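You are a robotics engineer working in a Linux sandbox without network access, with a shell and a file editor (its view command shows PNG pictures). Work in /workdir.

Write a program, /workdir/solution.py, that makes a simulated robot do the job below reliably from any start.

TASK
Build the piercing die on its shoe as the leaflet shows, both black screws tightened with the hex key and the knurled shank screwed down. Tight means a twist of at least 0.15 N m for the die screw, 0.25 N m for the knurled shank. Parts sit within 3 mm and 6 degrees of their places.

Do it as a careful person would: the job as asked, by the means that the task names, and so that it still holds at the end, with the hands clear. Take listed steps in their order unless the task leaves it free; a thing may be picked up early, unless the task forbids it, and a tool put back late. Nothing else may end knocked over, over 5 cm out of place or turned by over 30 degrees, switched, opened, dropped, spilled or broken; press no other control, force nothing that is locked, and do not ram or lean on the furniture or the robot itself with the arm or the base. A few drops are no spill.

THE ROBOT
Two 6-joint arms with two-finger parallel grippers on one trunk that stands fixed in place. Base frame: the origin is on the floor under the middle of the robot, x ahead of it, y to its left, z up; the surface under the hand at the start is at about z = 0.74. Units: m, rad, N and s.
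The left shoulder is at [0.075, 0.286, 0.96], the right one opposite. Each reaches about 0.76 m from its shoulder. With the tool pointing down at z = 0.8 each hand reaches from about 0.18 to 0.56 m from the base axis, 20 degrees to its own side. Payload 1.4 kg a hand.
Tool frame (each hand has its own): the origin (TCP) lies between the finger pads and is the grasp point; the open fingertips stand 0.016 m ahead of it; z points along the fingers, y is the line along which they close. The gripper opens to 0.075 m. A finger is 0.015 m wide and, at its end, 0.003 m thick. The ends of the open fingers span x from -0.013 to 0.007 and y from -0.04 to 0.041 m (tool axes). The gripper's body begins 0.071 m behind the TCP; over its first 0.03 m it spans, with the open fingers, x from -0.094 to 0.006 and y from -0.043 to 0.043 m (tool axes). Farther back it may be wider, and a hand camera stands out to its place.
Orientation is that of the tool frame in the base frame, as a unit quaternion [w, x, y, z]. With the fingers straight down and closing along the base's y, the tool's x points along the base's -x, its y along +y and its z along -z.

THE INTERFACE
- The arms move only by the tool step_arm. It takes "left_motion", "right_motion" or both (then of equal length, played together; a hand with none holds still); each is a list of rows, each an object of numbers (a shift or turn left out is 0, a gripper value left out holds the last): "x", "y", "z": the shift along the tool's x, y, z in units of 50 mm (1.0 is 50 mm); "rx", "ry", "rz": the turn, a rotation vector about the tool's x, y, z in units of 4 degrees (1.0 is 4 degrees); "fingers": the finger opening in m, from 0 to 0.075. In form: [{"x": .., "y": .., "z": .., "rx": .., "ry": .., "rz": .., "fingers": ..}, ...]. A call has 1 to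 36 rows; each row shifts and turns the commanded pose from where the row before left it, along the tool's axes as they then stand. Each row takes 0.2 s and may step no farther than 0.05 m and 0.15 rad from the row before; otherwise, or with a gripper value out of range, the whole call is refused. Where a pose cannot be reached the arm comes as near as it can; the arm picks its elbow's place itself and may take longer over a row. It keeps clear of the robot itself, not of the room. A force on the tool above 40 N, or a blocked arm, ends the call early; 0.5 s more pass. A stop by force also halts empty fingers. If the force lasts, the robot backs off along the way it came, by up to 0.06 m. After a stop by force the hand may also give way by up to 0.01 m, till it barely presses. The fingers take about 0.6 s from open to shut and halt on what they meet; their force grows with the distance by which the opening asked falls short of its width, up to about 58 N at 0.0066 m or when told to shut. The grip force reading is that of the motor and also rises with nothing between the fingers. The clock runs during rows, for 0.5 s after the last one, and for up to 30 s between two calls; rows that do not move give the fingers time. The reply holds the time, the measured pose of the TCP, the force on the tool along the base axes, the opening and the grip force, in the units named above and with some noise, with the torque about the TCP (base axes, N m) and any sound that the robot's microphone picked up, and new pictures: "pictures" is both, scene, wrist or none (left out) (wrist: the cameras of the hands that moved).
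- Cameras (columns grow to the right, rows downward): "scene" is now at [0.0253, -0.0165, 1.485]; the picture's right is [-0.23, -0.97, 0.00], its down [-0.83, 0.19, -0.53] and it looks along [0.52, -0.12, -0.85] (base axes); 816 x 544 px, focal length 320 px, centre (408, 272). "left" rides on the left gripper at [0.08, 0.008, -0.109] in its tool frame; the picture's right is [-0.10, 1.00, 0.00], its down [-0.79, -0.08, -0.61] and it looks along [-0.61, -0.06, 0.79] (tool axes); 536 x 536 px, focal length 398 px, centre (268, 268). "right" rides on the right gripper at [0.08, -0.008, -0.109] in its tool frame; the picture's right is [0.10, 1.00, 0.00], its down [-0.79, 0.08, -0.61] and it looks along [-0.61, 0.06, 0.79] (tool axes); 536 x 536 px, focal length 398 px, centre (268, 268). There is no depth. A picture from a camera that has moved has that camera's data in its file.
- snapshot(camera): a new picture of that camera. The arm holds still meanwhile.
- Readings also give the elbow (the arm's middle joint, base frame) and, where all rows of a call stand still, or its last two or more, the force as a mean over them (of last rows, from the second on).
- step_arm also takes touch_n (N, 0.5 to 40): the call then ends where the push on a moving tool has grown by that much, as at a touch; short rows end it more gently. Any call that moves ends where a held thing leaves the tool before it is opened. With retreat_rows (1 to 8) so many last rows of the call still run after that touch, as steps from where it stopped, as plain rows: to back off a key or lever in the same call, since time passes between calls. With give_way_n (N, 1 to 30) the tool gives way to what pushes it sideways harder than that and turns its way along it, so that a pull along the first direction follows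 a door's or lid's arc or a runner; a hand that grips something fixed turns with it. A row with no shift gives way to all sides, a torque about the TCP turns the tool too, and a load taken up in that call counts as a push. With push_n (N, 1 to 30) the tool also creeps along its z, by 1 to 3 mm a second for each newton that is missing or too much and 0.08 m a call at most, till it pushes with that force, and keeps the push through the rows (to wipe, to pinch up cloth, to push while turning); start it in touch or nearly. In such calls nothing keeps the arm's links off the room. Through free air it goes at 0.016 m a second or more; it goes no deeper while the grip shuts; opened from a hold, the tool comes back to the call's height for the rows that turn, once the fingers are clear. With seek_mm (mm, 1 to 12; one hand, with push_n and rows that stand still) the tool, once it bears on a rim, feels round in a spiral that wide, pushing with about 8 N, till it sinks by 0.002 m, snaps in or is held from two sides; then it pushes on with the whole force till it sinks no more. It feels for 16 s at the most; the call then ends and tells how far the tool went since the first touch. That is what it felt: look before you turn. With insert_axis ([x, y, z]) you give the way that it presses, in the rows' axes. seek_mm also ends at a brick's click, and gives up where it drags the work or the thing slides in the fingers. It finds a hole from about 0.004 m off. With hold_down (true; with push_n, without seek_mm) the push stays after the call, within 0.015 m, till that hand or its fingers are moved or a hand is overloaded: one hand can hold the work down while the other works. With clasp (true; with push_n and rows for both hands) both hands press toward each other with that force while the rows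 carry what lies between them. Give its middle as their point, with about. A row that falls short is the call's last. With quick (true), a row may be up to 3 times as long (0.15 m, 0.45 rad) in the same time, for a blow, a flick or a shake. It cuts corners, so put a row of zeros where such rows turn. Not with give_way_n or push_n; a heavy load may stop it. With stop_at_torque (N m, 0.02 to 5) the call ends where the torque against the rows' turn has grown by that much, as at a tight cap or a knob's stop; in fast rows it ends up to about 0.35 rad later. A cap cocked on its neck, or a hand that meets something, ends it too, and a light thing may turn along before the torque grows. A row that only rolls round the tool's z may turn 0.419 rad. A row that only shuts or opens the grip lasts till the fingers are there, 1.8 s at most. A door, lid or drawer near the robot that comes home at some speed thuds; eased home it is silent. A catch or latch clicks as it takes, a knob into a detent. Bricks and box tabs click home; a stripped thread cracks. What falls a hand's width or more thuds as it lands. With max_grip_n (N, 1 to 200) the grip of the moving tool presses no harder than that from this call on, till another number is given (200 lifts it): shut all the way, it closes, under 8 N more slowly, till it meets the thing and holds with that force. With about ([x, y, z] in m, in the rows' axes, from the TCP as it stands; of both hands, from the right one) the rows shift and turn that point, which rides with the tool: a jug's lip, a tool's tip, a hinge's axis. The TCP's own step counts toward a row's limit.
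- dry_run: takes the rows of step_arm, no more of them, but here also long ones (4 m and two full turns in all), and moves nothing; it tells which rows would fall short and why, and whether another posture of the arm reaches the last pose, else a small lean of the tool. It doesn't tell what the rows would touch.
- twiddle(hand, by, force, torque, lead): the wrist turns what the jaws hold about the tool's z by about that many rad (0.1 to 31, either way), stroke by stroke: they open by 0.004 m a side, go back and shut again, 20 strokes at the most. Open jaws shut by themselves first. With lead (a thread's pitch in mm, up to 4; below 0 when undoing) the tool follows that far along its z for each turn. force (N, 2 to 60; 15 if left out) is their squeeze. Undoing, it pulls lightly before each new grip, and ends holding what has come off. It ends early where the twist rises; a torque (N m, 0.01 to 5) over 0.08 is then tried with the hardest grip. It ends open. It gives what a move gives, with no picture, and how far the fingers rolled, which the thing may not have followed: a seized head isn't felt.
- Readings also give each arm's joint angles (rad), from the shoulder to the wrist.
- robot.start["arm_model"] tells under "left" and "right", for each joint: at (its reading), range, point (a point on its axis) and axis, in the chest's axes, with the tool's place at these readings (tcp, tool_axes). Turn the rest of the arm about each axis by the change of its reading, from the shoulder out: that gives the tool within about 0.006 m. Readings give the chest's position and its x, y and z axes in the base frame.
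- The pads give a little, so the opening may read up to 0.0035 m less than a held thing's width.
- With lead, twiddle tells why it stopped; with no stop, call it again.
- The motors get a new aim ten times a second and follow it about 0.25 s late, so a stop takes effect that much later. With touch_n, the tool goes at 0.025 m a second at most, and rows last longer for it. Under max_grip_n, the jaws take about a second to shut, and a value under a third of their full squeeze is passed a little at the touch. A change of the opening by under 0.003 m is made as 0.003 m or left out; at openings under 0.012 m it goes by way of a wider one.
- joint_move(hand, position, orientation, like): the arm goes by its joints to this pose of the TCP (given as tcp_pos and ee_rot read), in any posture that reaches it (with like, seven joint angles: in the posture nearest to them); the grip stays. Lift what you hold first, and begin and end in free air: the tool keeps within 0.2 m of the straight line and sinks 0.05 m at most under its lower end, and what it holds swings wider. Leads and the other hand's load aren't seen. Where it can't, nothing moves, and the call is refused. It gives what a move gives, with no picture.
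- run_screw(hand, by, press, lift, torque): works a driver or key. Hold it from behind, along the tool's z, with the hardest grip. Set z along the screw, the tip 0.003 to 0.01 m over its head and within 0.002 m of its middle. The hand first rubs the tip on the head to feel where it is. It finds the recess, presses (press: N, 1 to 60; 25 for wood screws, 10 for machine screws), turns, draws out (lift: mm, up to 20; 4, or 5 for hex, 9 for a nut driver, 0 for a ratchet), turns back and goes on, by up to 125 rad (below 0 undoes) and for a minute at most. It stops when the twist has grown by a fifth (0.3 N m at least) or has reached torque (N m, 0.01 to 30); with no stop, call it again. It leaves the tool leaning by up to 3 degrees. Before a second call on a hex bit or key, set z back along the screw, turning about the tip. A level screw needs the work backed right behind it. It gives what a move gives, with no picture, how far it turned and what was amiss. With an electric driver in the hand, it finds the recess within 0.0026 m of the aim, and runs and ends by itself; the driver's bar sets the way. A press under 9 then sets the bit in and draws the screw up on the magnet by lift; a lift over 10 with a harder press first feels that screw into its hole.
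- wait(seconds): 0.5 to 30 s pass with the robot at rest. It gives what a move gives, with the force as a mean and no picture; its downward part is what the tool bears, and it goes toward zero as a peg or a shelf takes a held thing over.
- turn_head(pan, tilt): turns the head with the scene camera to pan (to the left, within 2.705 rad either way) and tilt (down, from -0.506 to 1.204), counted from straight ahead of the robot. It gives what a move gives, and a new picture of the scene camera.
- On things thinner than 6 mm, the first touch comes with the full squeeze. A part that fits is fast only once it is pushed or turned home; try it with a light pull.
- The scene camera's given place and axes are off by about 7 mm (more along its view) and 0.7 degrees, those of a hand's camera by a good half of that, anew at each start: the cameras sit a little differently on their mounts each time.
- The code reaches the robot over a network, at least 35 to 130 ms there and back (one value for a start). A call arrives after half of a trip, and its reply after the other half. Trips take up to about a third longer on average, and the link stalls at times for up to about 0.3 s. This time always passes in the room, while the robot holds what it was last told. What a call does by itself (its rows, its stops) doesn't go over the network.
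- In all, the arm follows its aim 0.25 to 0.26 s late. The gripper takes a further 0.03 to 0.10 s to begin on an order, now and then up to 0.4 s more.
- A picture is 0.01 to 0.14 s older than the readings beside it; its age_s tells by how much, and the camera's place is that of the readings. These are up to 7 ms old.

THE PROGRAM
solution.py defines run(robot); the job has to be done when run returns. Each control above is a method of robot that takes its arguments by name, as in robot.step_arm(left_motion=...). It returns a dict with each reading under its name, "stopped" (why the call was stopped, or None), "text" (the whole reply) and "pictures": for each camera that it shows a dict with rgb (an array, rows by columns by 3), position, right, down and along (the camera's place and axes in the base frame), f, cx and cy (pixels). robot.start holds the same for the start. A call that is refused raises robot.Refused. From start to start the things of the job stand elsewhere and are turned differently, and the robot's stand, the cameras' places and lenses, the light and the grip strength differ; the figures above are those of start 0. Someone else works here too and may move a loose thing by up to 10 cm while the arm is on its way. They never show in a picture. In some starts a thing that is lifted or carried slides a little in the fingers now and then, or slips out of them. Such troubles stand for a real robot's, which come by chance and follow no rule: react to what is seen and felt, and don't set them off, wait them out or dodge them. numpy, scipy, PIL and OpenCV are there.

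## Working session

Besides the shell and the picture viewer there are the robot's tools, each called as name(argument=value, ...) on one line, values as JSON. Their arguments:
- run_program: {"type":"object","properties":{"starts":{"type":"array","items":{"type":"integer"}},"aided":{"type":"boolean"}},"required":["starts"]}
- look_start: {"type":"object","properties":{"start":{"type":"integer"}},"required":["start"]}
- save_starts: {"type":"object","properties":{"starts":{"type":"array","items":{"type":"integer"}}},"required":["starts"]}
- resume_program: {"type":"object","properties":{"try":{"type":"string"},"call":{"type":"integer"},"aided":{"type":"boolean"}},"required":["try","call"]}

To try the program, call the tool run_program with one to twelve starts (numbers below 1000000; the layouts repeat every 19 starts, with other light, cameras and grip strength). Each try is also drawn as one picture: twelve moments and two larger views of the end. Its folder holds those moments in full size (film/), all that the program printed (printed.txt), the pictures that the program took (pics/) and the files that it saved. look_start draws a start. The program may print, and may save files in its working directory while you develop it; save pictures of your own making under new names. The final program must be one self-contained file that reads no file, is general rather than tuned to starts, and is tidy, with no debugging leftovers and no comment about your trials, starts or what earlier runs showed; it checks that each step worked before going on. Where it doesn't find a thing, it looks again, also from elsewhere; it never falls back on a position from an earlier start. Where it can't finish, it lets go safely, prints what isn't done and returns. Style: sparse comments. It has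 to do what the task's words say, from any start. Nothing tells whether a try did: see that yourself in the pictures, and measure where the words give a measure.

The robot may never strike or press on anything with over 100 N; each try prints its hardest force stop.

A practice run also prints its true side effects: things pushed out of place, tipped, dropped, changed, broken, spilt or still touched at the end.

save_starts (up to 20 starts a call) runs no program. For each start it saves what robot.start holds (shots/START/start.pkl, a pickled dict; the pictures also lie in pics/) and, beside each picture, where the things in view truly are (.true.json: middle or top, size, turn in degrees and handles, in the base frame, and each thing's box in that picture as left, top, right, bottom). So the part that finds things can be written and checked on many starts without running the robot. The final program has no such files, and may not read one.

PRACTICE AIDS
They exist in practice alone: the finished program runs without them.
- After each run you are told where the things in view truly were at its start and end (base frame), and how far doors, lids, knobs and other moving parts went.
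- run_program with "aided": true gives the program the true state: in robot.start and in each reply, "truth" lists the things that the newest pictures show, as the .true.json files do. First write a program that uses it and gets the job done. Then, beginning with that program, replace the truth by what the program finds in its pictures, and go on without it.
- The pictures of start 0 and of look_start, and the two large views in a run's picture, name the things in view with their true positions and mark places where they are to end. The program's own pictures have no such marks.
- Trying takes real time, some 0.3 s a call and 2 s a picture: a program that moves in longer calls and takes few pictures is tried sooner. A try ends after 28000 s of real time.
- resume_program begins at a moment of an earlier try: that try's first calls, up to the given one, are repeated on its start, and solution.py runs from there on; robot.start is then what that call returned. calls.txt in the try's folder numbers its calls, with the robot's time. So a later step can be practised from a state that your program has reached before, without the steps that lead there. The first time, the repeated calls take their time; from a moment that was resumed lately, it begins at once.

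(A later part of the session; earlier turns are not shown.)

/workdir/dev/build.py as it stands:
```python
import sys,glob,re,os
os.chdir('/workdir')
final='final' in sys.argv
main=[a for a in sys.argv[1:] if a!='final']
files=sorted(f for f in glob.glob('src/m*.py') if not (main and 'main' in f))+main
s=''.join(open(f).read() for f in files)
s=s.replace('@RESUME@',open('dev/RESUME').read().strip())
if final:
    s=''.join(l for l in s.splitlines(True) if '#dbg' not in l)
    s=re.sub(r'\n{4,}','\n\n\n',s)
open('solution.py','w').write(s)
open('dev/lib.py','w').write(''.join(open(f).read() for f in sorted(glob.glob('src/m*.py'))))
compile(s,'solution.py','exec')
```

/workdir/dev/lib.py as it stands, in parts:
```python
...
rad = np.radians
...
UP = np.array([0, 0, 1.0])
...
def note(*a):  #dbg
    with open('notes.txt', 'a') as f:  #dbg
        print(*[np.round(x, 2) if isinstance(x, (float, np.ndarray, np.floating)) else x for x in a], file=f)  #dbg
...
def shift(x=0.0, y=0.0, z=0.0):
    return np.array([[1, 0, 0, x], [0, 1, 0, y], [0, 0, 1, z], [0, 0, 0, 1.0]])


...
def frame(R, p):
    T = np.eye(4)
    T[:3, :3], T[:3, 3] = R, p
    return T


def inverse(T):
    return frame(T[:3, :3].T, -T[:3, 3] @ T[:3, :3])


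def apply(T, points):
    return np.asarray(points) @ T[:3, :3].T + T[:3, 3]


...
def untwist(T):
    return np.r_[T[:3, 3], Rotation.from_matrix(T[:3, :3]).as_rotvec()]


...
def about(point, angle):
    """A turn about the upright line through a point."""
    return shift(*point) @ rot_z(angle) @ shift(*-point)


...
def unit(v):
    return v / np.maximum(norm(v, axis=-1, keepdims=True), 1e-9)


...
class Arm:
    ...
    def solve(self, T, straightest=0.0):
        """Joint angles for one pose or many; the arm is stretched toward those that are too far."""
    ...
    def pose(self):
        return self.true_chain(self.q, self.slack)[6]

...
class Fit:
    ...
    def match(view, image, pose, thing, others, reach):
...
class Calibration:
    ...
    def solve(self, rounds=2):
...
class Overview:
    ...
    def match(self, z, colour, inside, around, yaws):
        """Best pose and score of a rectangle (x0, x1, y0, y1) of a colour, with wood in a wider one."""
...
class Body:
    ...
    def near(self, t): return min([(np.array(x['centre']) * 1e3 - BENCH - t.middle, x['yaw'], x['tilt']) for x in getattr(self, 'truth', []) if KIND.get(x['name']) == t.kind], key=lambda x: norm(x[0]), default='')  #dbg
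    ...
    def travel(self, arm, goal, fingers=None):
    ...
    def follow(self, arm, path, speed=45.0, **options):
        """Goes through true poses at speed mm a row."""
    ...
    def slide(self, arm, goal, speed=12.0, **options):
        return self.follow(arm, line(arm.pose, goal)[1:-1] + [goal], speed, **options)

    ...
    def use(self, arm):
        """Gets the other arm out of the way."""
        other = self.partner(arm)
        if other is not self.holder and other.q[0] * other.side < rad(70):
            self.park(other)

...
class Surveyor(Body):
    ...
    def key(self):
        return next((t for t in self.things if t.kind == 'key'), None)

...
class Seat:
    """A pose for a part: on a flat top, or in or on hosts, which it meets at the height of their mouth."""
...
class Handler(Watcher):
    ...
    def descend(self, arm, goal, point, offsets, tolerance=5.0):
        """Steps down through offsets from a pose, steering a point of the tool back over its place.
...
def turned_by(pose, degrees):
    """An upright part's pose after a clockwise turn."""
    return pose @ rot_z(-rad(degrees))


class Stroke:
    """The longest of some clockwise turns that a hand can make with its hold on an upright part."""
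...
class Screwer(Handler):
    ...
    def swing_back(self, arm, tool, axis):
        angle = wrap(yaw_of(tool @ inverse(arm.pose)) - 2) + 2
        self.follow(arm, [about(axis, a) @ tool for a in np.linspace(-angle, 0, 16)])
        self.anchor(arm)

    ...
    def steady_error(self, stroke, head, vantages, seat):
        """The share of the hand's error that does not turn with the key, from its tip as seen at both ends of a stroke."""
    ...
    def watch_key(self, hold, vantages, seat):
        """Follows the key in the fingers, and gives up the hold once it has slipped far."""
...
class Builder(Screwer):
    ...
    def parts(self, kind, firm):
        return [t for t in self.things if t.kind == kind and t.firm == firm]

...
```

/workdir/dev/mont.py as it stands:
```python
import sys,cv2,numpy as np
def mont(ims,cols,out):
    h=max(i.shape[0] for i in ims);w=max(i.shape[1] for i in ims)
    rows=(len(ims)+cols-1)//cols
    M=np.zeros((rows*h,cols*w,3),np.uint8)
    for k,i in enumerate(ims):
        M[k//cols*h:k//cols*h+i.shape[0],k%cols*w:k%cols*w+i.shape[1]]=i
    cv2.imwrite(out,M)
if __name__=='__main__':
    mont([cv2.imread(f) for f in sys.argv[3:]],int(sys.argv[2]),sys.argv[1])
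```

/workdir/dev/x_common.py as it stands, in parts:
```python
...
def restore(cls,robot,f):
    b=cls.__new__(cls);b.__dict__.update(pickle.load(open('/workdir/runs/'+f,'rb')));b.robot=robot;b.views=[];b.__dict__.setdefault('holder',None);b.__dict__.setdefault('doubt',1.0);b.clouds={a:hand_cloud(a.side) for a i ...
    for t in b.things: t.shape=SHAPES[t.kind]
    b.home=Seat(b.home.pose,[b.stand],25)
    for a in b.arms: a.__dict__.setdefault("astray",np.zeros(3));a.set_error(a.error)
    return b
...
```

```bash
cd /workdir; cat src/m1_arm.py; cat > dev/tz3.py <<'E'
import glob,re,sys,numpy as np
np.set_printoptions(precision=1,suppress=True)
A=lambda s:np.array([float(x) for x in s.split()])
for f in sorted(glob.glob('/workdir/runs/'+sys.argv[1]+'/notes.txt')):
    segs=[];cur=None
    for l in open(f):
        if m:=re.match(r'key plan \S+ (\S+) tilt (\S+)',l): plan=(m[1][0],m[2])
        if l.startswith('  steady'): cur=dict(plan=plan,off=[],held=[],inn=[],end='ok');segs.append(cur)
        if l.startswith('stroke'): cur=None
        if cur is None: continue
        if m:=re.match(r'  held \[(.*)\] (\S+)',l): cur['held'].append(np.r_[A(m[1]),float(m[2])])
        if m:=re.match(r'   wound (\S+) .* off \[(.*)\]',l): cur['off'].append(A(m[2]))
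        if m:=re.match(r'   in \[(.*?)\]',l): cur['inn'].append(A(m[1]))
        if l.startswith('TROUBLE'): cur['end']='SLIP';cur=None
        if l.startswith('== state'): cur=None
    for s in segs:
        if s['off']: print(f.split('/')[-2],*s['plan'],len(s['off']),s['end'],'off',np.mean(s['off'],0),'tilt',np.array(s['held'])[:,3].round().astype(int),'x',np.array(s['held'])[[0,-1],0],'z',np.array(s['held'])[[0,-1],2])
E
python dev/tz3.py '06[0237]*' | cut -c1-190
```

```text
# ---------------------------------------------------------------- arms

WRIST = np.array([44, 0, 166.3])
UPPER, FORE, CRANK = 264.0, np.hypot(245, 60), np.arctan2(245, 60)
JOINT_AXES = (2, 1, 1, 1, 0, 2)
LINK_MASS = np.array([0, 1.0, 0.8, 0.4, 0, 0.9])
# Slices of a finger along the tool's z: (z, lowest x, thickness). Its straight edge is at x = 7.
FINGER = np.array([(16, -3, 3), (0, -19, 6.5), (-20, -38, 14), (-35, -56, 24), (-45, -76, 33), (-60, -94, 36)])
# An arm's errors: joint zeros, sag of joints 2 to 5, backlash of joint 1, shoulder pose, camera pose.
ZERO, SAG, LASH, MOUNT, CAMERA = slice(0, 6), slice(6, 10), 10, slice(11, 17), slice(17, 23)
ERROR_MEAN = np.r_[np.zeros(6), rad([0.05, 0.22, 0.4, 1.5]), rad(0.06), 0, 0, 2, 0, rad(-0.55), np.zeros(7)]
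ERROR_SPREAD = np.r_[rad([1.8] * 6), rad([0.1, 0.15, 0.4, 0.8]), rad(0.03),
                     5, 5, 5, rad([0.4, 0.4, 0.01]), 5, 5, 5, rad([0.6] * 3)]


class Arm:
    """Kinematics of one arm, with a model of how its true pose differs from its readings."""

    def __init__(self, name, start):
        self.name = name
        self.side = 1 if name == 'left' else -1
        self.base = np.array([60, 300.0 * self.side, 220])
        swing = sorted((2.583 * self.side, -3.019 * self.side))
        self.low = np.array([swing[0], -1.536, 0.45, -1.536, -1.536, -2.059])
        self.high = np.array([swing[1], 2.059, 2.95, 1.536, 1.536, 2.059])
        self.slack, self.astray = 0.0, np.zeros(3)
        self.set_error(ERROR_MEAN)
        self.q = self.wood = None
        self.read(start)
        self.command = self.reading
        self.opening = self.width
        self.mount = inverse(self.reading) @ camera_frame(start['pictures'][name])

    def set_error(self, error):
        """Also ties the true poses to the arm's real footing, by taking the readings as right straight ahead."""
        self.error, ahead = error, self.around(0, 360, 100)
        true = self.true_chain(self.solve(ahead), 0)[6]
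        self.footing = flat(*ahead[:2, 3], -error[0]) @ shift(*-true[:2, 3])

    def read(self, reply):
        w, x, y, z = reply[self.name + '_ee_rot']
        self.reading = frame(Rotation.from_quat([x, y, z, w]).as_matrix(),
                             1000 * np.array(reply[self.name + '_tcp_pos']) - BENCH)
        self.force = np.array(reply[self.name + '_contact_force'])
        self.torque = np.array(reply[self.name + '_ft_torque'])
        self.width = 1000 * reply[self.name + '_gripper_width']
        q = self.solve(self.reading)
        if self.q is not None:
            self.slack = np.clip(self.slack - (q[0] - self.q[0]) / ERROR_MEAN[LASH], -1, 1)
        self.q = q

    def chain(self, q):
        """Frames of the six joints and of the tool."""
        frames = [shift(*self.base) @ rot_z(q[0])]
        for step in (shift(20) @ rot_y(q[1]), shift(z=UPPER) @ rot_y(q[2] - np.pi / 2),
                     shift(245, 0, 60) @ rot_y(q[3] - np.pi / 2), shift(z=-74) @ rot_x(q[4]),
                     rot_z(q[5]), DOWN @ shift(*WRIST)):
            frames.append(frames[-1] @ step)
        return np.array(frames)

    def solve(self, T, straightest=0.0):
        """Joint angles for one pose or many; the arm is stretched toward those that are too far."""
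        x, y, z = np.moveaxis(T[..., :3, 3] - T[..., :3, :3] @ WRIST - self.base, -1, 0)
        swing = np.arctan2(y, x)
        R = np.moveaxis(T[..., :3, :3] * (-1, 1, -1), (-2, -1), (0, 1))
        out, across = np.cos(swing) * R[0] + np.sin(swing) * R[1], np.cos(swing) * R[1] - np.sin(swing) * R[0]
        pitch = np.arctan2(out[2], R[2, 2])
        r, z = np.hypot(x, y) - 20 + 74 * np.sin(pitch), z + 74 * np.cos(pitch)
        bend = np.arccos(np.clip((r * r + z * z - UPPER ** 2 - FORE ** 2) / (2 * UPPER * FORE), -1, np.cos(straightest)))
        shoulder = np.arctan2(r, z) - np.arctan2(FORE * np.sin(bend), UPPER + FORE * np.cos(bend))
        elbow = bend - CRANK + np.pi / 2
        return np.stack([swing, shoulder, elbow, pitch - shoulder - elbow + np.pi,
                         np.arcsin(np.clip(-across[2], -1, 1)), np.arctan2(across[0], across[1])], -1)

    def load(self, q):
        """Gravity's torque on each joint in N m."""
        F = self.chain(q)
        p = F[:, :3, 3]
        centres = np.array([p[0], (p[1] + p[2]) / 2, (p[2] + p[3]) / 2, p[4], p[4], p[5] - 46 * F[5, :3, 2]])
        mass = np.cumsum(LINK_MASS[::-1])[::-1]
        lever = np.cumsum((centres * LINK_MASS[:, None])[::-1], 0)[::-1] - mass[:, None] * p[:6]
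        axes = F[range(6), :3, JOINT_AXES]
        return 0.0098 * (lever[:, 0] * axes[:, 1] - lever[:, 1] * axes[:, 0])

    def deflection(self, load, slack):
        d = self.error[ZERO].copy()
        d[1:5] += self.error[SAG] * load[1:5]
        d[0] += self.error[LASH] * slack
        return d

    def stand(self):
        return shift(*self.base + self.astray) @ twist(self.error[MOUNT]) @ shift(*-self.base)

    def true_chain(self, q, slack):
        return self.stand() @ self.chain(q + self.deflection(self.load(q), slack))

    @property
    def pose(self):
        return self.true_chain(self.q, self.slack)[6]

    @property
    def eye(self):
        """The camera's pose in the tool frame."""
        return self.mount @ twist(self.error[CAMERA])

    def joints_for(self, T):
        """The joint readings at which the tool is truly at T, or as near as they and the real joints allow."""
        straightest = self.low[2] + CRANK - np.pi / 2
        real = self.chain(np.clip(self.solve(self.footing @ T, straightest), self.low, self.high))[6]
        q = self.solve(inverse(self.footing @ self.stand()) @ real, straightest + self.error[2])
        return np.clip(q - self.deflection(self.load(q - self.deflection(self.load(q), 0)), 0), self.low, self.high)

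    def nearest(self, T):
        return T if self.margin(T) >= 0 else self.true_chain(self.joints_for(T), 0)[6]

    def margin(self, T):
        """How far the joints stay from their limits at one pose or many: in rad, or in dm of reach."""
        q = self.solve(np.array([inverse(self.stand()) @ T, self.footing @ T]))
        q[0] -= self.error[ZERO]
        room = np.minimum(q - self.low, self.high - q).min(0)
        return np.minimum(room.min(-1), room[..., 2] * (0.27 + 0.64 * abs(room[..., 2])))

    def camera_jacobian(self, q, slack):
        """The camera's pose, and its motion in its own frame for a change of each error."""
        F = self.true_chain(q, slack)
        camera = F[6] @ self.eye
        back = inverse(camera)
        joints = np.array([adjoint(back @ F[i])[:, 3 + JOINT_AXES[i]] for i in range(6)]).T
        return camera, np.c_[joints, joints[:, 1:5] * self.load(q)[1:5], joints[:, 0] * slack,
                             adjoint(back @ shift(*self.base)), np.eye(6)]

    def skeleton(self, T):
        """Spheres (x, y, z, radius) that cover the arm at a tool pose."""
        F = self.chain(self.solve(T))
        knots = np.vstack([F[1:3, :3, 3], apply(F[2], (60, 0, 60)), F[3:5, :3, 3],
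                           apply(F[6], [(88, 0, -114), (-44, 0, -70), (-5, 0, 0)])])
        columns = (*knots.T, (76, 82, 72, 68, 62, 20, 58, 38))
        return np.transpose([np.interp(np.arange(0, 7.1, 0.2), range(8), column) for column in columns])

    def around(self, swing, radius, z, tilt=0.0, roll=0.0):
        """Tool pose in cylinder coordinates about the shoulder; angles in degrees."""
        return (flat(*self.base[:2], rad(swing)) @ shift(radius, 0, z) @ rot_y(-rad(tilt))
                @ rot_z(rad(roll)) @ DOWN)

    def arc(self, A, B):
        """Poses from A to B that swing about the shoulder and turn each wrist joint evenly."""
        ends = []
        for T in (A, B):
            q = self.solve(T)
            local = apply(rot_z(-q[0]), T[:3, 3] - self.base)
            ends.append(np.r_[local, q[0], q[1] + q[2] + q[3] - np.pi, q[4], q[5]])
        change = ends[1] - ends[0]
        count = int(max(norm(change[:3]) + 500 * abs(change[3]), 300 * abs(change[3:]).sum()) / 25) + 1
        path = []
        for t in np.arange(1, count + 1) / count:
            x, y, z, swing, pitch, lean, roll = ends[0] + t * change
            path.append(shift(*self.base) @ rot_z(swing) @ shift(x, y, z) @ rot_y(pitch) @ rot_x(lean)
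                        @ rot_z(roll) @ DOWN)
        return path
060_start24 r 24.0 15 ok off [-0.4 -1.7  1. ] tilt [1 1 1 1 1 1 1 1 1 1 1 1 1 1 1] x [2.2 3.6] z [-1.3 -0.9]
060_start24 r 24.0 16 ok off [-0.9 -0.   1.3] tilt [1 1 2 2 2 4 4 4 4 4 4 4 4 4 4 4] x [3.8 6.2] z [-0.9  6.2]
060_start32 r 64.0 14 ok off [-2.1 -2.5 -0.6] tilt [3 4 4 4 4 4 5 5 5 5 5 5 5 4] x [-5.5 -7. ] z [1.8 5.9]
060_start32 r 64.0 8 SLIP off [-1.   0.3  0. ] tilt [4 4 3 4 3 4 3 3 3] x [-7.4 -7.7] z [6.2 9.6]
060_start32 r 64.0 13 ok off [ 0.4 -0.5  1.1] tilt [2 2 2 2 2 3 2 3 2 2 3 3 3] x [-2.6 -4. ] z [1.6 5.1]
060_start38 r 56.0 12 SLIP off [ 1.8 -0.8  0.6] tilt [4 4 4 4 4 4 4 5 5 6 6 7 7] x [-4.1 -4.8] z [ 1.6 10.4]
060_start38 r 56.0 9 ok off [1.4 1.3 0.2] tilt [1 1 0 0 1 1 2 2 2] x [1.9 3.4] z [4.1 5.6]
060_start38 r 56.0 3 SLIP off [ 0.7 -0.5  0.2] tilt [3 2 2 2] x [3.6 3.8] z [6.1 9.1]
060_start38 r 56.0 22 ok off [1.3 0.3 0.9] tilt [1 1 1 1 1 1 1 2 2 2 3 3 3 4 4 5 5 5 5 5 6 6] x [2.5 4.3] z [1.1 6.3]
060_start44 r 48.0 19 ok off [ 0.9 -1.3  0.7] tilt [0 1 1 1 1 1 1 1 1 1 1 1 1 1 2 2 2 2 2] x [-3.2  1.3] z [1.7 3.7]
060_start44 r 48.0 15 ok off [-1.2 -1.9 -1.4] tilt [3 3 3 4 4 4 4 4 4 4 4 5 5 5 5] x [1.4 3.1] z [5.3 8.6]
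060_start49 r 56.0 14 ok off [-0.1 -1.8 -0.3] tilt [0 1 2 2 2 2 2 3 4 4 5 5 5 5] x [0.4 0.5] z [1.8 5.4]
060_start49 r 56.0 9 SLIP off [2.7 0.1 2.4] tilt [ 6  8  8  8  8 10 11 12 12 12] x [1.2 2.5] z [6.  9.3]
060_start49 r 56.0 7 ok off [ 0.6 -1.7  0. ] tilt [0 0 0 0 1 1 2] x [1.1 2. ] z [0.8 2.5]
060_start53 r 48.0 17 ok off [-0.1 -2.5 -0.4] tilt [2 1 0 0 1 1 1 1 1 1 1 2 1 2 2 2 2] x [-1.3  1.3] z [0.3 4. ]
060_start53 r 48.0 16 SLIP off [ 2.  -2.2  0.7] tilt [3 4 4 4 5 5 5 5 6 6 6 7 9 9 9 9 9] x [1.7 2.7] z [4.5 9.1]
060_start53 r 48.0 2 ok off [-0.3 -0.5  0.2] tilt [1 0] x [-0.5 -0.1] z [1. 1.]
060_start56 r 40.0 17 ok off [ 1.6 -1.9  1.4] tilt [ 0  0  0  1  3  4  4  5  5  7  7  8  8  9 10 11 11] x [-0.5  1.4] z [2.2 4.7]
060_start56 r 40.0 1 SLIP off [ 1.8 -4.4  3.1] tilt [11 14] x [2.7 2.7] z [4.4 4.3]
060_start56 r 40.0 6 SLIP off [ 2.4 -5.3  1.3] tilt [ 1  3  6  8  9 12 13] x [3.9 2.5] z [-1.1  0.1]
060_start56 r 40.0 10 ok off [ 1.1 -2.5  0.5] tilt [1 0 1 3 4 5 7 7 7 6] x [4.5 6.4] z [-1.5 -0.7]
062_start77 r 40.0 17 SLIP off [ 1.3 -1.   0.9] tilt [ 0  1  1  3  3  4  6  8  9  9 10 10 10 11 11 11 11 12] x [-1.2  1.9] z [-0.5  1.8]
062_start77 r 40.0 5 ok off [-0.1 -0.7  0.4] tilt [1 2 3 3 3] x [-1.3 -0.4] z [-0.2  0.1]
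062_start77 r 40.0 14 ok off [ 0.3 -1.9 -0.2] tilt [3 3 4 4 5 7 7 7 8 7 8 9 9 9] x [1.4 2.8] z [-0.2  2.5]
062_start78 r 8.0 14 ok off [-1.4 -0.8  1.5] tilt [1 1 1 1 1 1 1 1 1 1 1 1 1 1] x [-0.5 -0. ] z [-0.9 -1. ]
062_start78 r 8.0 14 ok off [-0.5 -0.6  1. ] tilt [1 1 1 1 1 1 1 1 1 1 1 1 1 0] x [0.2 0.9] z [-1.2 -1.6]
062_start80 r 40.0 20 ok off [ 0.5 -0.5 -0. ] tilt [0 0 1 1 1 1 1 2 2 2 2 2 2 2 3 3 3 3 3 3] x [-0.9  2. ] z [-0.2  2.5]
062_start80 r 40.0 14 ok off [ 0.5 -2.4  0.3] tilt [3 3 3 3 3 4 5 5 5 5 5 5 5 6] x [3.6 6.9] z [2.5 3.3]
062_start86 r 48.0 26 ok off [ 1.6 -1.7  1.1] tilt [1 1 1 2 2 2 2 2 2 2 3 3 3 3 3 3 4 4 4 4 5 5 5 5 5 4] x [-3.1  0.2] z [2.  7.3]
062_start86 r 48.0 16 ok off [ 0.5 -0.9  1.1] tilt [5 5 6 6 6 6 6 6 6 7 7 7 7 7 7 7] x [1.2 3.9] z [ 7.  10.8]
062_start88 r 48.0 16 SLIP off [ 0.5 -0.8 -0.8] tilt [1 1 2 2 1 2 2 2 2 3 3 3 3 4 4 1 0] x [-2.8 -0.4] z [-1.2 16.6]
062_start88 r 48.0 2 ok off [-1.4 -0.6 -0.5] tilt [4 4] x [-2.1 -2.4] z [-0.2 -0.2]
062_start88 r 48.0 17 ok off [-0.5 -0.3 -1.2] tilt [4 4 5 5 5 5 6 6 6 6 6 6 7 7 7 7 7] x [-4.1 -4.2] z [-0.2  8.4]
062_start90 r 32.0 14 ok off [ 0.4 -1.1  0.1] tilt [1 1 1 1 1 1 1 1 1 2 2 2 2 2] x [0.8 3. ] z [-1.5 -0.7]
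062_start90 r 32.0 15 ok off [-1.2  0.1  0.3] tilt [2 3 3 4 1 1 0 0 1 1 1 1 1 1 1] x [3.4 5.8] z [-0.6  4. ]
063_start102 r 40.0 14 ok off [-0.9 -2.7 -0.7] tilt [3 5 5 5 5 5 5 5 5 5 5 4 4 5] x [4.5 6.8] z [0.6 4. ]
063_start102 r 40.0 15 ok off [-3.8  2.6 -0. ] tilt [7 7 7 7 7 6 6 6 6 6 6 6 5 5 5] x [6.5 9.1] z [6.6 7.2]
063_start103 r 40.0 16 ok off [-0.1 -2.7  0.4] tilt [4 4 3 2 2 2 3 2 2 2 1 1 0 0 0 0] x [0.5 2.8] z [1.1 8.7]
063_start103 r 40.0 12 SLIP off [ 2.3 -1.6  1.3] tilt [0 1 1 1 2 2 2 2 2 3 3 2 1] x [3.6 4.7] z [ 8.7 12.5]
063_start103 r 40.0 6 ok off [ 0.  -1.8  0.8] tilt [2 2 2 1 1 2] x [-1.5 -0.6] z [6.7 7.2]
063_start104 r 48.0 14 ok off [-0.3 -2.9 -1.2] tilt [4 6 6 6 7 6 7 7 7 7 8 7 8 8] x [-6.7 -5. ] z [1.5 4.1]
063_start104 r 48.0 5 SLIP off [ 2.5 -0.6  4.2] tilt [ 8  8 10 11 12 14] x [-3.5 -3.8] z [ 5.9 10.8]
063_start104 r 48.0 16 ok off [-0.1 -0.7  1.7] tilt [1 1 1 2 2 2 2 3 3 3 3 5 5 5 5 5] x [2.5 6.1] z [-2.   4.3]
063_start106 r 56.0 14 ok off [-0.3 -2.1  0.5] tilt [1 2 3 3 4 4 5 5 5 6 6 7 7 5] x [1.5 2.3] z [1.1 8.1]
063_start106 r 56.0 9 SLIP off [ 1.4 -1.4  2.3] tilt [ 6  7  8  8  8  8  8  9 11 11] x [3.  3.1] z [ 8.7 12.2]
063_start106 r 56.0 6 ok off [ 0.  -0.2 -0. ] tilt [0 1 0 0 0 0] x [-0.1  0.6] z [3.6 4.3]
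063_start111 l 48.0 16 ok off [-0.3 -2.1  0.4] tilt [3 1 1 1 2 3 3 3 4 6 6 6 6 6 7 7] x [1.7 4. ] z [3.5 6. ]
063_start111 l 48.0 9 SLIP off [ 1.6 -1.2  1.5] tilt [7 7 7 8 8 8 5 5 5 5] x [3.8 5.1] z [ 6.3 12.7]
063_start111 l 48.0 8 ok off [ 0.3 -1.5 -0.7] tilt [2 3 3 2 4 3 2 2] x [3.2 5.8] z [-4.4 -3.1]
063_start112 r 16.0 15 ok off [ 0.7 -2.5  0.7] tilt [0 0 2 2 2 2 2 2 2 2 2 2 2 2 2] x [1.5 2.4] z [-0.4  4.8]
063_start112 r 16.0 28 SLIP off [ 1.7 -0.5  2. ] tilt [2 2 2 2 2 2 2 2 2 2 2 2 2 2 2 2 2 3 3 3 3 3 3 3 3 3 3 3] x [2.2 4.1] z [4.9 8. ]
063_start112 r 16.0 2 ok off [ 0.1 -0.9  0.3] tilt [2 2] x [2.5 2.6] z [-0.8 -0.8]
063_start98 r 16.0 14 ok off [ 1.5 -1.   1.4] tilt [1 1 1 1 1 1 1 1 1 1 1 1 1 1] x [1.2 2. ] z [0.2 0.1]
063_start98 r 16.0 14 ok off [-1.5 -1.7  1. ] tilt [1 1 1 1 1 1 1 1 1 1 1 1 1 1] x [2.4 3.4] z [0.1 3.5]
067_start126 r 48.0 20 ok off [ 0.4 -1.4  0.2] tilt [1 1 2 2 2 2 2 2 3 3 3 4 4 4 4 4 5 5 5 5] x [-3.4 -0.9] z [3.3 7.3]
067_start126 r 48.0 11 SLIP off [1.4 0.7 1.6] tilt [5 7 7 7 8 8 8 6 8 7 7 8] x [0.8 3. ] z [ 7.2 12.2]
067_start126 r 48.0 4 ok off [-0.9 -0.7 -1.1] tilt [0 1 1 1] x [1.4 2.1] z [-3.1 -2.9]
067_start128 r 32.0 6 SLIP off [ 1.7 -4.5  2.3] tilt [ 2  1  3  4 10 11 13] x [2.8 4.4] z [-1.6 -0.9]
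067_start128 r 32.0 4 SLIP off [ 2.9 -6.2  2.4] tilt [ 2  4  6 11 14] x [-0.7 -0.7] z [-1.3 -1.5]
067_start128 r 32.0 6 SLIP off [ 4.1 -5.1  3.1] tilt [ 3  3  1  3  8 11 16] x [7.1 7.9] z [-0.5 -1.5]
067_start128 r 32.0 7 ok off [-0.3 -1.7  0.8] tilt [3 1 1 3 6 9 8] x [2.7 3.8] z [ 0.  -0.7]
067_start128 r 32.0 3 SLIP off [ 1.7 -4.1  2. ] tilt [ 8 10 10 16] x [4.6 3.7] z [-1.8  2.9]
067_start128 r 32.0 14 ok off [ 1.9 -2.8  0.7] tilt [ 2  2  1  2  4  5  7  8  8  8  9  9 10 11] x [2.2 2.6] z [-0.4  2. ]
067_start129 r 48.0 15 ok off [ 0.8 -2.6  0.3] tilt [1 2 3 4 5 5 5 5 5 6 6 6 6 6 7] x [-2.2 -2.2] z [0.8 3.4]
067_start129 r 48.0 14 ok off [-1.3  0.6 -0.2] tilt [8 7 7 7 8 8 8 8 9 8 9 9 9 8] x [-0.7  1.7] z [4.9 7.9]
067_start130 l 48.0 13 SLIP off [ 1.  -1.8  2. ] tilt [ 2  1  1  1  3  5  6  6  7  9 11 12 12 12] x [2.6 3.6] z [1.1 4.8]
067_start130 l 48.0 22 ok off [ 1.8 -1.8  2.5] tilt [ 3  3  3  4  5  4  6  5  5  5  5  8  8  8  8  7  8  6  6 10 10 10] x [-0.3  1.6] z [ 0.4 11.1]
067_start130 l 48.0 17 ok off [-0.  -2.2  1.1] tilt [1 2 3 3 3 3 4 5 4 4 2 2 2 2 4 5 5] x [0.7 1. ] z [0.2 9.5]
067_start131 r 24.0 15 ok off [ 0.4 -2.4  1.8] tilt [4 4 4 4 4 4 4 4 4 4 3 3 3 3 3] x [2.3 3.5] z [-1.5 -1.4]
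067_start131 r 24.0 15 ok off [-0.6 -3.5  1.4] tilt [3 3 3 3 3 3 3 5 6 6 6 6 6 6 6] x [3.8 5.5] z [-1.5  1.5]
067_start132 r 40.0 8 SLIP off [ 1.  -5.7  2.3] tilt [ 1  1  2  3  2  3  4 11 14] x [0.7 0.6] z [-1.3 -0.1]
067_start132 r 40.0 4 SLIP off [ 2.6 -5.   2.9] tilt [ 0  1  2  9 12] x [1.7 0.8] z [-2.5 -2.7]
067_start132 r 40.0 9 ok off [-0.5 -2.9  0.7] tilt [1 0 0 3 3 3 6 7 7] x [3.3 5. ] z [-1.2 -0.5]
067_start132 r 40.0 7 SLIP off [ 0.3 -3.5 -0.1] tilt [ 8 10 11 11 11 11 11 14] x [5.9 6.5] z [-0.  1.]
067_start132 r 40.0 8 ok off [ 0.5 -1.8  1.1] tilt [1 0 2 2 2 2 3 2] x [2.8 3.1] z [0.1 1. ]
067_start133 r 56.0 15 ok off [ 0.5 -0.5 -0.4] tilt [1 1 1 1 2 2 2 2 2 2 2 3 3 3 3] x [-1.4 -0.4] z [1.9 6.2]
067_start133 r 56.0 13 SLIP off [-0.8 -0.7 -1.1] tilt [4 4 4 4 4 4 5 4 5 5 2 2 2 2] x [-0.6  0.1] z [ 6.1 15. ]
067_start133 r 56.0 2 ok off [-0.2 -0.2 -1.2] tilt [3 4] x [-1.8 -2.1] z [1.1 1. ]
067_start134 r 40.0 7 SLIP off [ 1.4 -4.2  1.2] tilt [ 1  1  3  4  6  6 12 14] x [2.2 1.7] z [-0.8  0.7]
067_start134 r 40.0 4 SLIP off [ 2.9 -6.   3.1] tilt [ 3  2  5 10 13] x [6.4 7.2] z [-0.9 -2.3]
067_start134 r 40.0 4 SLIP off [ 2.4 -4.8  3. ] tilt [ 0  4  6  9 12] x [1.4 4. ] z [-4.5 -4.2]
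067_start134 r 40.0 3 SLIP off [ 4.3 -7.8  3.2] tilt [ 2  4  8 12] x [-0.6  1.5] z [-3.6 -4.7]
067_start134 r 40.0 4 SLIP off [ 3.3 -6.   3.4] tilt [ 1  2  5 10 14] x [2.7 2.9] z [-1.5 -1.3]
067_start134 r 40.0 3 SLIP off [ 2.9 -5.7  3.4] tilt [ 1  4  9 13] x [-0.2  1.1] z [-4.2 -4.9]
067_start134 r 40.0 3 ok off [ 2.2 -0.3  1.2] tilt [2 2 2] x [0.1 0.3] z [-0.8 -0.6]
067_start134 r 40.0 5 SLIP off [ 1.5 -2.4  1.4] tilt [ 4  6  9 10 12 12] x [1.7 1.6] z [-0.3  0.6]
067_start134 r 40.0 7 SLIP off [ 1.7 -2.6  0.4] tilt [ 2  4  6  9 10 11 12 12] x [1.2 0.4] z [-0.8  0. ]
```

```bash
cd /workdir; cat src/m4d_parts.py
```

```text
# ---------------------------------------------------------------- recognising parts

# Tones relative to the wood, as mixtures of (weight, mean, spread). Each colour has two looks: where it
# mirrors the room and where it mirrors the bench.
BACKGROUND = [(0.8, (0, 0, 0), (0.08, 0.05, 0.025)), (0.2, (-0.2, 0, 0), (0.2, 0.08, 0.04))]
LOOKS = {
    'steel': ([(1, (0.1, -0.55, -0.05), (0.4, 0.25, 0.07))], [(1, (-0.2, 0.0, 0), (0.17, 0.1, 0.04))]),
    'polished': ([(1, (0.1, -0.55, -0.05), (0.4, 0.25, 0.07))],
                 [(0.4, (-0.2, 0, 0), (0.17, 0.1, 0.04)), (0.6, (0.05, -0.35, 0), (0.17, 0.13, 0.04))]),
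    'black': ([(1, (-0.9, -0.6, -0.05), (0.45, 0.2, 0.08))], [(1, (-1.3, -0.3, 0), (0.4, 0.25, 0.08))]),
    'brass': ([(1, (-0.3, 0.7, 0.3), (0.45, 0.35, 0.14))], [(1, (-0.7, 1.1, 0.35), (0.3, 0.4, 0.15))]),
    'bronze': ([(1, (-0.3, 0.6, 0.02), (0.45, 0.35, 0.11))], [(1, (-0.8, 1.2, 0.08), (0.3, 0.45, 0.18))]),
    'blue': ([(1, (-0.4, -1.7, 0), (0.6, 0.4, 0.15))], [(1, (-0.9, -1.6, 0), (0.6, 0.4, 0.15))]),
    'grey': ([(1, (-0.1, -0.65, -0.03), (0.35, 0.13, 0.05))], [(1, (-0.7, -0.2, 0), (0.3, 0.2, 0.05))]),
    'bright': ([(1, (0.4, -0.6, -0.03), (0.3, 0.13, 0.05))], [(1, (-0.3, -0.1, 0), (0.25, 0.15, 0.05))]),
    'hole': ([(1, (-1, 0, 0), (0.7, 0.5, 0.15))],) * 2,
    'cream': ([(1, (0.4, -0.4, 0), (0.2, 0.1, 0.05))], [(1, (0, -0.3, 0), (0.25, 0.15, 0.05))]),
    'red': ([(1, (-0.5, 0.9, -0.7), (0.35, 0.4, 0.2))],) * 2,
}
TONE_LOW, TONE_STEP, TONE_BINS = np.array([-2.8, -3.0, -1.3]), np.array([0.08, 0.05, 0.03]), (52, 110, 75)


def tone_index(tones):
    bins = np.clip((tones - TONE_LOW) / TONE_STEP + 0.5, 0, np.subtract(TONE_BINS, 1)).astype(np.int32)
    return (bins[..., 0] * TONE_BINS[1] + bins[..., 1]) * TONE_BINS[2] + bins[..., 2]


def likelihood_table(mixture, floor):
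    table = np.full(TONE_BINS, floor)
    for weight, mean, spread in mixture:
        a, b, c = (np.exp(-0.5 * ((low + step * np.arange(n) - m) / s) ** 2) / s / 2.507
                   for low, step, n, m, s in zip(TONE_LOW, TONE_STEP, TONE_BINS, mean, spread))
        table += weight * a[:, None, None] * b[:, None] * c
    return np.log(table).ravel().astype(np.float32)


EMPTY = likelihood_table(BACKGROUND, 0.03)
TABLES = np.array([likelihood_table(look, 0.02) for colour in COLOURS for look in LOOKS[colour]])
USUAL = np.array([np.exp(t) @ np.clip(t - EMPTY, -4, 4) / np.exp(t).sum() for t in TABLES]).clip(0.1)


class Evidence:
    """For each pixel of a view: how much likelier it shows a part's colour than the bare top behind it."""

    def __init__(self, view, bench, things):
        self.view = view
        tones = log_tones(view.image)
        labels = np.zeros(view.free.shape, np.uint8)
        x, y = np.meshgrid(*(np.arange(n, dtype=np.float32) for n in labels.shape[::-1]))
        ground = view.on_plane(np.dstack([x, y]), 0)[..., :2]
        reach = np.hypot(ground[..., 0] - 60, abs(ground[..., 1]) - 300)
        sides = bench[[1, 3]] - bench[0]
        margins = (0.5 - abs((ground - bench[0]) @ np.linalg.inv(sides) - 0.5)) * norm(sides, axis=1)
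        labels[(margins.min(-1) > 20) & (reach < 790)] = 1
        self.tops = {1: None}
        for number, thing in enumerate(sorted(things, key=lambda t: t.top or t.pose[2, 3] + t.shape.height), 2):
            for solid in thing.shape.solids:
                self.paint(labels, apply(thing.pose, solid.vertices), 0, 14 if thing.kind == 'trunk' else 3)
            if thing.top:
                slab = thing.shape.solids[0]
                self.paint(labels, apply(thing.pose, slab.section(slab.half[2], 4)), number, 0)
                for x, y, z, radius in thing.shape.holes:
                    self.paint(labels, apply(thing.pose, ring(x, y, z, radius + 1)[0]), 0, 2)
                self.tops[number] = thing
        labels *= view.free
        small, few = tones[2::4, 2::4], labels[2::4, 2::4]
        if (few == 1).sum() > 1500 or view.arm.wood is None:
            tone = wood_tone(small[few == 1])
            view.arm.wood = view.arm.wood if tone is None else tone
        wood = self.local_tone(small, few == 1, view.arm.wood if view.arm.wood is not None else (4.8, 0.6, 0.05))
        behind = wood.copy()
        for number in np.unique(few[few > 1]):
            there = labels == number
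            behind[there] = self.local_tone(small, few == number, np.median(small[few == number], 0))[there]
        self.index = tone_index(tones - wood)
        self.empty = EMPTY[tone_index(tones - behind)].astype(np.float16)
        self.labels, self.valid = labels, labels > 0

    def local_tone(self, small, chosen, usual):
        change = small - usual
        weight = (chosen & (abs(change) < (0.6, 0.25, 0.1)).all(-1)).astype(np.float32)
        mean = cv2.GaussianBlur(change * weight[..., None], (0, 0), 7) / (cv2.GaussianBlur(weight, (0, 0), 7)[..., None] + 0.02)
        return cv2.resize((mean + usual).astype(np.float32), self.view.free.shape[::-1])

    def paint(self, image, points, value, border):
        local = apply(inverse(self.view.pose), points)
        ahead, behind = local[local[:, 2] >= 20], local[local[:, 2] < 20]
        if len(ahead):
            cut = [a + (b - a) * (a[2] - 20) / (a[2] - b[2]) for a in ahead for b in behind]
            hull = cv2.convexHull(np.round(self.view.pixels(np.vstack([ahead, *cut]))).astype(np.int32))
            cv2.fillConvexPoly(image, hull, value)
            if border:
                cv2.polylines(image, [hull], True, value, 2 * border)

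    def odds(self, looks, rows, columns):
        return np.clip(TABLES[looks, self.index[rows, columns]] - self.empty[rows, columns], -4, 4) * self.valid[rows, columns]

    def over(self, support, look):
        """An image of the log odds where a support is behind, and of that mask."""
        mask = self.valid & np.isin(self.labels, [n for n, top in self.tops.items() if top is support])
        return np.dstack([self.odds(look, slice(None), slice(None)) * mask, mask]).astype(np.float32)

    def at(self, points, looks):
        """Log odds at points of the world, and whether they tell anything."""
        columns, rows = np.moveaxis(np.clip(self.view.project(points) + 0.5, 0, len(self.valid) - 1).astype(int), -1, 0)
        return self.odds(looks, rows, columns), self.valid[rows, columns]


def visible_surface(eye, thing, obstacles):
    """Points of a thing that face the eye, with their projected areas and looks."""
    points = apply(thing.pose, thing.shape.points)
    normals, to_eye = thing.shape.normals @ thing.pose[:3, :3].T, unit(eye - points)
    area = (normals * to_eye).sum(1)
    mirrored = 2 * area * normals[:, 2] / (normals ** 2).sum(1) - to_eye[:, 2]
    seen = area > 0
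    seen[seen] = ~obstacles.hidden(points[seen], eye)
    return points[seen], area[seen], 2 * thing.shape.colours[seen] + (mirrored[seen] < -0.1)


class Guess:
    """A thing at a pose, weighed against the evidence of some views."""

    def __init__(self, kind, pose, evidence, others, most=5):
        self.thing, self.others = Thing(kind, pose), others
        middle = self.thing.middle
        probes = apply(pose, self.thing.shape.points[::9])
        ranked = [(e.at(probes, 0)[1].mean() ** 2 / norm(e.view.pose[:3, 3] - middle), e) for e in evidence]
        self.evidence = [e for worth, e in sorted(ranked, key=lambda r: -r[0])[:most] if worth > 0]
        self.weigh()

    def weigh(self, moves=np.eye(4)[None], most=400):
        """Makes the best of some moves in the world."""
        obstacles = Obstacles([self.thing, *self.others])
        total, usual, cover = np.zeros((3, len(moves)))
        for e in self.evidence:
            points, area, looks = visible_surface(e.view.pose[:3, 3], self.thing, obstacles)
            stride = len(points) // most + 1
            points, area, looks = points[::stride], area[::stride] * stride, looks[::stride]
            odds, valid = e.at(points @ moves[:, :3, :3].transpose(0, 2, 1) + moves[:, None, :3, 3], looks)
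            total += odds @ area
            usual += valid @ (area * USUAL[looks])
            cover += valid @ (area * USUAL[looks]) / max(area @ USUAL[looks], 1)
        best = total.argmax()
        self.thing.pose = moves[best] @ self.thing.pose
        self.total, self.cover = total[best], cover[best]
        self.score, self.quality = self.total / (self.cover + 0.3), self.total / (usual[best] + 30)
        return self

    def search(self, span, turn):
        """Slides and turns it on its support, from coarse to fine."""
        shape = self.thing.shape
        upright = shape.round and abs(self.thing.pose[2, 2]) > 0.99
        step, swivel = max(span / 4, 0.5), min(turn / 2, rad(20 if shape.round else 12))
        while step > 0.4:
            offsets = np.arange(-span, span + 0.01, step)
            yaws = [0] if upright or not turn else np.arange(-turn, turn + 1e-6, swivel)
            middle = self.thing.middle
            turns = np.array([about(middle, yaw) for yaw in yaws])
            moves = np.repeat(turns, len(offsets) ** 2, 0)
            moves[:, :2, 3] += np.tile(list(product(offsets, offsets)), (len(turns), 1))
            self.weigh(moves, max(40, 15000 // len(moves)))
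            span, step, turn, swivel = step, step / 2, turn and swivel, swivel / 2
        return self.weigh()

    def or_reversed(self):
        """The better of this guess and the one with the part's ends swapped, where it can rest so."""
        thing, stands = self.thing, abs(self.thing.pose[2, 2]) > 0.9
        if thing.kind in REVERSIBLE or stands and not {0, 180} < set(RESTS[thing.kind]):
            return self
        pose = thing.pose @ shift(z=thing.shape.height) @ rot_x(np.pi) if stands else about(thing.middle, np.pi) @ thing.pose
        rival = Guess(thing.kind, pose, self.evidence, self.others, 8).search(thing.shape.height / 4, rad(20))
        return max(self, rival, key=lambda guess: guess.score)

    def overlaps(self, other):
        a, b = self.thing, other.thing
        return norm(a.middle - b.middle) < 170 and Obstacles([a]).distance(apply(b.pose, b.shape.skin)).min() < -1.5


def peaks(evidence, support, look, z, box, blur):
    """Places at height z inside a box (x0, y0, x1, y1) where the views agree on a look."""
    size = (int((box[2] - box[0]) / 2), int((box[3] - box[1]) / 2))
    total = np.zeros((*size[::-1], 2), np.float32)
    for e in evidence:
        T, view = inverse(e.view.pose) @ shift(box[0], box[1], z), e.view
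        camera = np.array([[view.f, 0, view.centre[0]], [0, view.f, view.centre[1]], [0, 0, 1]])
        total += cv2.warpPerspective(e.over(support, look), camera @ T[:3, [0, 1, 3]] * (2, 2, 1), size,
                                     flags=cv2.INTER_LINEAR | cv2.WARP_INVERSE_MAP)
    mean = cv2.GaussianBlur(total[..., 0] / (total[..., 1] + 1.2), (0, 0), blur / 2)
    reach = int(blur) * 2 + 5
    rows, columns = np.nonzero((mean == cv2.dilate(mean, np.ones((reach, reach)))) & (mean > 0.2))
    order = np.argsort(-mean[rows, columns])[:3 if support else 7]
    return np.c_[columns[order], rows[order]] * 2 + box[:2]


def guesses(kind, evidence, things, box, supports):
    """Likely poses of a kind of part: on a support (None is the bench), or in a hole of the rack."""
    shape, found = SHAPES[kind], []
    obstacles = Obstacles(things)
    for tilt, support in product(RESTS[kind], supports):
        thing = Thing(kind, shift(z=support.top if support else 0) @ resting(kind, tilt))
        points, area, looks = visible_surface(1000 * UP, thing, Obstacles([thing]))
        look = np.bincount(looks, area * USUAL[looks]).argmax()
        anchor = np.average(points[looks == look], 0, area[looks == look])
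        blur = np.sqrt(area[looks == look].sum()) / 3.5
        for x, y in peaks(evidence, support, look, anchor[2], box, blur):
            span = 5 + blur / 2 + norm(anchor[:2])
            guess = Guess(kind, shift(x, y) @ thing.pose, evidence, things, 4)
            guess = guess.search(span, np.pi if shape.round else np.pi / 2).or_reversed()
            borne = not support or Obstacles([support]).distance(np.r_[guess.thing.middle[:2], support.top][None])[0] < 3
            if borne and obstacles.distance(apply(guess.thing.pose, shape.skin)).min() > -4:
                found.append(guess)
    foot = shape.solids[0]
    for rack in (t for t in things if t.kind == ('stand' if kind == 'key' else 'rack') and foot.round):
        for x, y, z, radius in rack.shape.holes:
            pose = rack.pose @ shift(x, y, max(6, z - 2 * foot.half[2]))
            if foot.half[0] < radius and (pose[:2, 3] > box[:2]).all() and (pose[:2, 3] < box[2:]).all():
                guess = Guess(kind, pose, evidence, things, 4)
                if guess.quality > 0:
                    found.append(guess.search(max(radius - foot.half[0], 2), np.pi / 2))
    return [g for g in found if g.quality > 0.15]


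def best_set(candidates, wanted):
    """The guesses that together explain the most, in the wanted numbers and clear of each other."""
    clashes = [[g in pair for g in candidates] for pair in combinations(candidates, 2) if Guess.overlaps(*pair)]
    kinds = [[g.thing.kind == kind for g in candidates] for kind in wanted]
    limits = (np.array(clashes + kinds, float), 0, [1] * len(clashes) + list(wanted.values()))
    chosen = milp([-g.total for g in candidates], integrality=1, bounds=(0, 1), constraints=limits).x
    return list(compress(candidates, chosen > 0.5))


def recognise(wanted, evidence, things, box, supports=(None,)):
    """The best explanation of the evidence by the wanted numbers of parts. Uses the evidence up."""
    left, found = dict(wanted), []
    for group in (('key', 'plate', 'block', 'shank', 'spring', 'bush', 'button'), ('pillar', 'punch', 'screw', 'pin')):
        known = things + [g.thing for g in found]
        candidates = [Guess(kind, g.thing.pose, evidence, known, 8) for kind in group if left.get(kind)
                      for g in guesses(kind, evidence, known, box, supports)]
        while candidates := [g for g in candidates if left[g.thing.kind] and g.quality > 0.3 and g.cover > 0.6]:
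            best = max(best_set(candidates, left), key=lambda g: g.score * g.quality * min(g.cover, 3))
            note('  part', best.thing.kind, best.thing.middle, round(np.degrees(np.arccos(best.thing.pose[2, 2]))), best.quality, round(best.score), best.cover)  #dbg
            found.append(best)
            left[best.thing.kind] -= 1
            floor = apply(best.thing.pose, best.thing.shape.vertices)[:, 2].min()
            for e, solid in product(evidence, best.thing.shape.solids):
                corners = apply(best.thing.pose, solid.vertices)
                shadow = np.c_[corners[:, :2], np.full(len(corners), floor)]
                e.paint(e.valid.view(np.uint8), np.vstack([corners, shadow]), 0, 3)
            candidates = [g.weigh() if norm(g.thing.middle - best.thing.middle) < 150 else g for g in candidates
                          if g is not best and not best.overlaps(g)]
    return found
```

```bash
cd /workdir; sed -n 618,690p runs/067_start134/notes.txt | grep -v host | cut -c1-200; cd dev; export OMP_NUM_THREADS=1; ls ../runs/067_start126/shots | awk -F_ '$1>=2025' | grep png | head; cat sh.py
```

```text
== state 1014 
  vantages 100 [(362, 76, 14), (413, 140, 23)] barred 1
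    wide 0.89 265 0.88 268
   track 3 0.89 265 [-0.39 -3.63  2.61] arm [-0.26 -1.99  0.6 ] [0.37 0.25 0.32]
  held [-1.19 -0.18 -3.52] 1.72 
    wide 0.92 240 0.92 240
   track 3 0.92 240 [-1.02  1.92 -0.24] arm [-0.87 -0.45 -0.08] [0.44 0.37 0.57]
    wide 0.63 203 0.63 203
    wide 0.9 280 0.91 280
   track 3 0.9 280 [-0.37  0.08  0.38] arm [-1.17 -0.16  0.51] [0.37 0.25 0.32]
  steady [-1.07 -0.51  0.51]
    wide 0.65 206 0.63 206
    wide 0.93 276 0.92 276
   track 3 0.93 276 [ 0.15 -0.17  0.04] arm [-0.99 -0.3   0.62] [0.37 0.24 0.32]
  held [-0.59 -0.2  -3.65] 1.85 
  head [ 467.8  -136.35   53.5 ] 4.5 (array([8.2 , 3.35, 1.5 ]), 94.0, 0)
   miss [-0.69  0.79 -0.96]
   miss [1.62 0.17 0.39]
   miss [-0.02 -0.18 -2.17]
   in [ 1.07  4.97 -4.56] [ 2.1 -0.9  7.4]
   wound 125.81 Tz 0.08 [] F [-3.  -4.2  1.4] off [ 3.18 -7.29  2.6 ]
    wide 0.62 174 0.63 175
    wide 0.69 282 0.8 300
   track 3 0.8 300 [-0.46 -5.19  2.17] arm [-0.43 -0.17  1.07] [0.49 0.25 0.33]
  held [ 0.71 -0.19 -5.1 ] 4.34 
  head [ 467.8  -136.35   53.5 ] 4.5 (array([8.2 , 3.35, 1.5 ]), 43.0, 0)
   miss [-0.59 -0.56 -0.42]
   miss [ 0.77  0.59 -0.67]
   miss [ 0.84 -0.03 -1.27]
   in [ 1.33  4.2  -3.61] [-0.3 -1.4  7.7]
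   wound 126.05 Tz 0.04 [] F [ 0.3 -4.4  0.1] off [ 4.97 -9.    3.61]
    wide 0.57 162 0.56 163
    wide 0.73 254 0.8 255
   track 3 0.8 255 [-0.81 -6.35  1.32] arm [-1.18 -0.78  0.76] [0.6  0.25 0.32]
  held [ 1.18 -0.2  -5.91] 7.6 
  head [ 467.8  -136.35   53.5 ] 4.5 (array([8.2 , 3.35, 1.5 ]), -5.0, 0)
   miss [-1.41  0.4  -0.92]
   miss [1.22 0.18 0.32]
   miss [2.04 0.24 0.22]
   in [ 0.46  2.25 -3.13] [-1.3 -0.9  5.7]
   wound 126.44 Tz 0.04 [] F [-3.  -5.3  0.4] off [ 4.76 -7.03  3.25]
    wide 0.61 115 0.59 115
    wide 0.68 256 0.8 256
   track 3 0.8 256 [-0.8  -7.52 -0.71] arm [-0.93 -0.04  0.52] [0.49 0.26 0.33]
  held [ 1.46 -0.18 -4.73] 12.05 
TROUBLE the key has slipped in the fingers
  return key 1.87 stand 6.0
2031_299_seat.png
2036_300_spot.png
import sys,glob,cv2
from mont import mont
d=sorted(glob.glob(f'/workdir/runs/{sys.argv[1]}'))[-1];pat=sys.argv[2] if len(sys.argv)>2 else '';lo,hi=(int(a) for a in sys.argv[3:5]) if len(sys.argv)>4 else (0,1e9)
F=[f for f in sorted(glob.glob(d+'/shots/*.png')) if any(p in f.split('/')[-1] for p in pat.split(',')) and lo<=int(f.split('/')[-1][:4])<=hi][:16]
mont([cv2.imread(f) for f in F],4 if len(F)>6 or len(F)==4 else min(3,len(F)),'/workdir/v/a.png');print(len(F))
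```

```bash
cd /workdir; cat > dev/x_t.py <<'E'

def run(robot):
    b=restore(Builder,robot,'067_start134/state475.pkl')
    arm,hold=b.holder,b.origin.hold
    screw=b.parts('screw',True)[0]
    stroke=Stroke(b,b.key,shift(*screw.pose[:2,3],48),arm,hold,18,20,(126,66))
    upright=frame(stroke.start[:3,:3],0)
    seat=Seat(screw.pose,[t for t in b.things if t.firm and t.kind in ('block','button')],50)
    head=apply(screw.seat.pose,UP*screw.shape.height)
    b.use(arm)
    b.travel(arm,shift(*head+14*UP)@upright@inverse(b.grip))
    swept=[turned_by(stroke.start,a)@stroke.hold.pose for a in np.linspace(0,stroke.length,7)]
    vantages=b.vantages(arm,head+np.outer((1,15,50),UP),swept)
    steady=b.steady_error(stroke,head,vantages,seat)
    def rec(tag,tool,tip):
        d=apply(arm.pose,tip)-apply(tool,tip)
        fw=unit(arm.pose[:3,2]*(1,1,0));side=np.cross(UP,fw)
        qc=arm.solve(arm.command)
        note('@',tag,'d',d.round(1),'fw/side',np.round([d@fw,d@side],1),'F',arm.force,'dq',np.degrees(arm.q-qc).round(2),'q',np.degrees(arm.q).round())
    arm.astray=steady
    tip=(inverse(arm.pose)@b.key.pose)[:3,3]
    for rep in range(2):
        tool=shift(*head+14*UP)@upright@inverse(inverse(arm.pose)@b.key.pose) if not rep else tool
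        b.slide(arm,tool);rec('air0',tool,tip)
        for a in range(21,127,21):
            b.follow(arm,[about(head,-rad(x))@tool for x in np.linspace(a-14,a,3)],29);rec(f'air{a}',tool,tip)
        b.swing_back(arm,tool,head)
    for n in range(5):
        b.watch_key(stroke.hold,vantages,seat)
        arm.astray=steady
        grip=inverse(arm.pose)@b.key.pose
        tip,sunk=grip[:3,3],0.33*n
        note('  head',head,sunk,b.near(screw),'tilt',np.degrees(untwist(b.grip@hold.pose)[3:]))
        goal=shift(*head)@upright@inverse(grip)
        tool=b.descend(arm,goal,tip,np.outer((7,4.5,2.5),UP)-UP*sunk/2,0.8)
        note('@ trim',(tool-goal)[:3,3]);rec('hover',goal,tip)
        for z in (0,-2,-4,-5.5):
            b.follow(arm,[shift(z=z-sunk)@tool],3);rec(f'down{z}',goal,tip)
        tool=shift(z=-5.5-sunk)@tool;axis=apply(tool,tip)
        for a in range(21,127,21):
            b.follow(arm,[about(axis,-rad(x))@tool for x in np.linspace(a-14,a,3)],29);rec(f'turn{a}',goal,tip)
        b.follow(arm,[about(axis,rad(3))@arm.pose]);rec('back',goal,tip)
        b.slide(arm,shift(z=17+sunk)@arm.pose,7);rec('up',goal,tip)
        b.swing_back(arm,shift(z=17+sunk)@tool,head)
    b.watch_key(stroke.hold,vantages,seat)
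    note('  head',head,sunk,b.near(screw),'tilt',np.degrees(untwist(b.grip@hold.pose)[3:]))
E
python dev/build.py dev/x_common.py dev/x_t.py; cd dev; export OMP_NUM_THREADS=1; python sh.py 067_start126 spot,seat 2030 2040
```

```text
2
```

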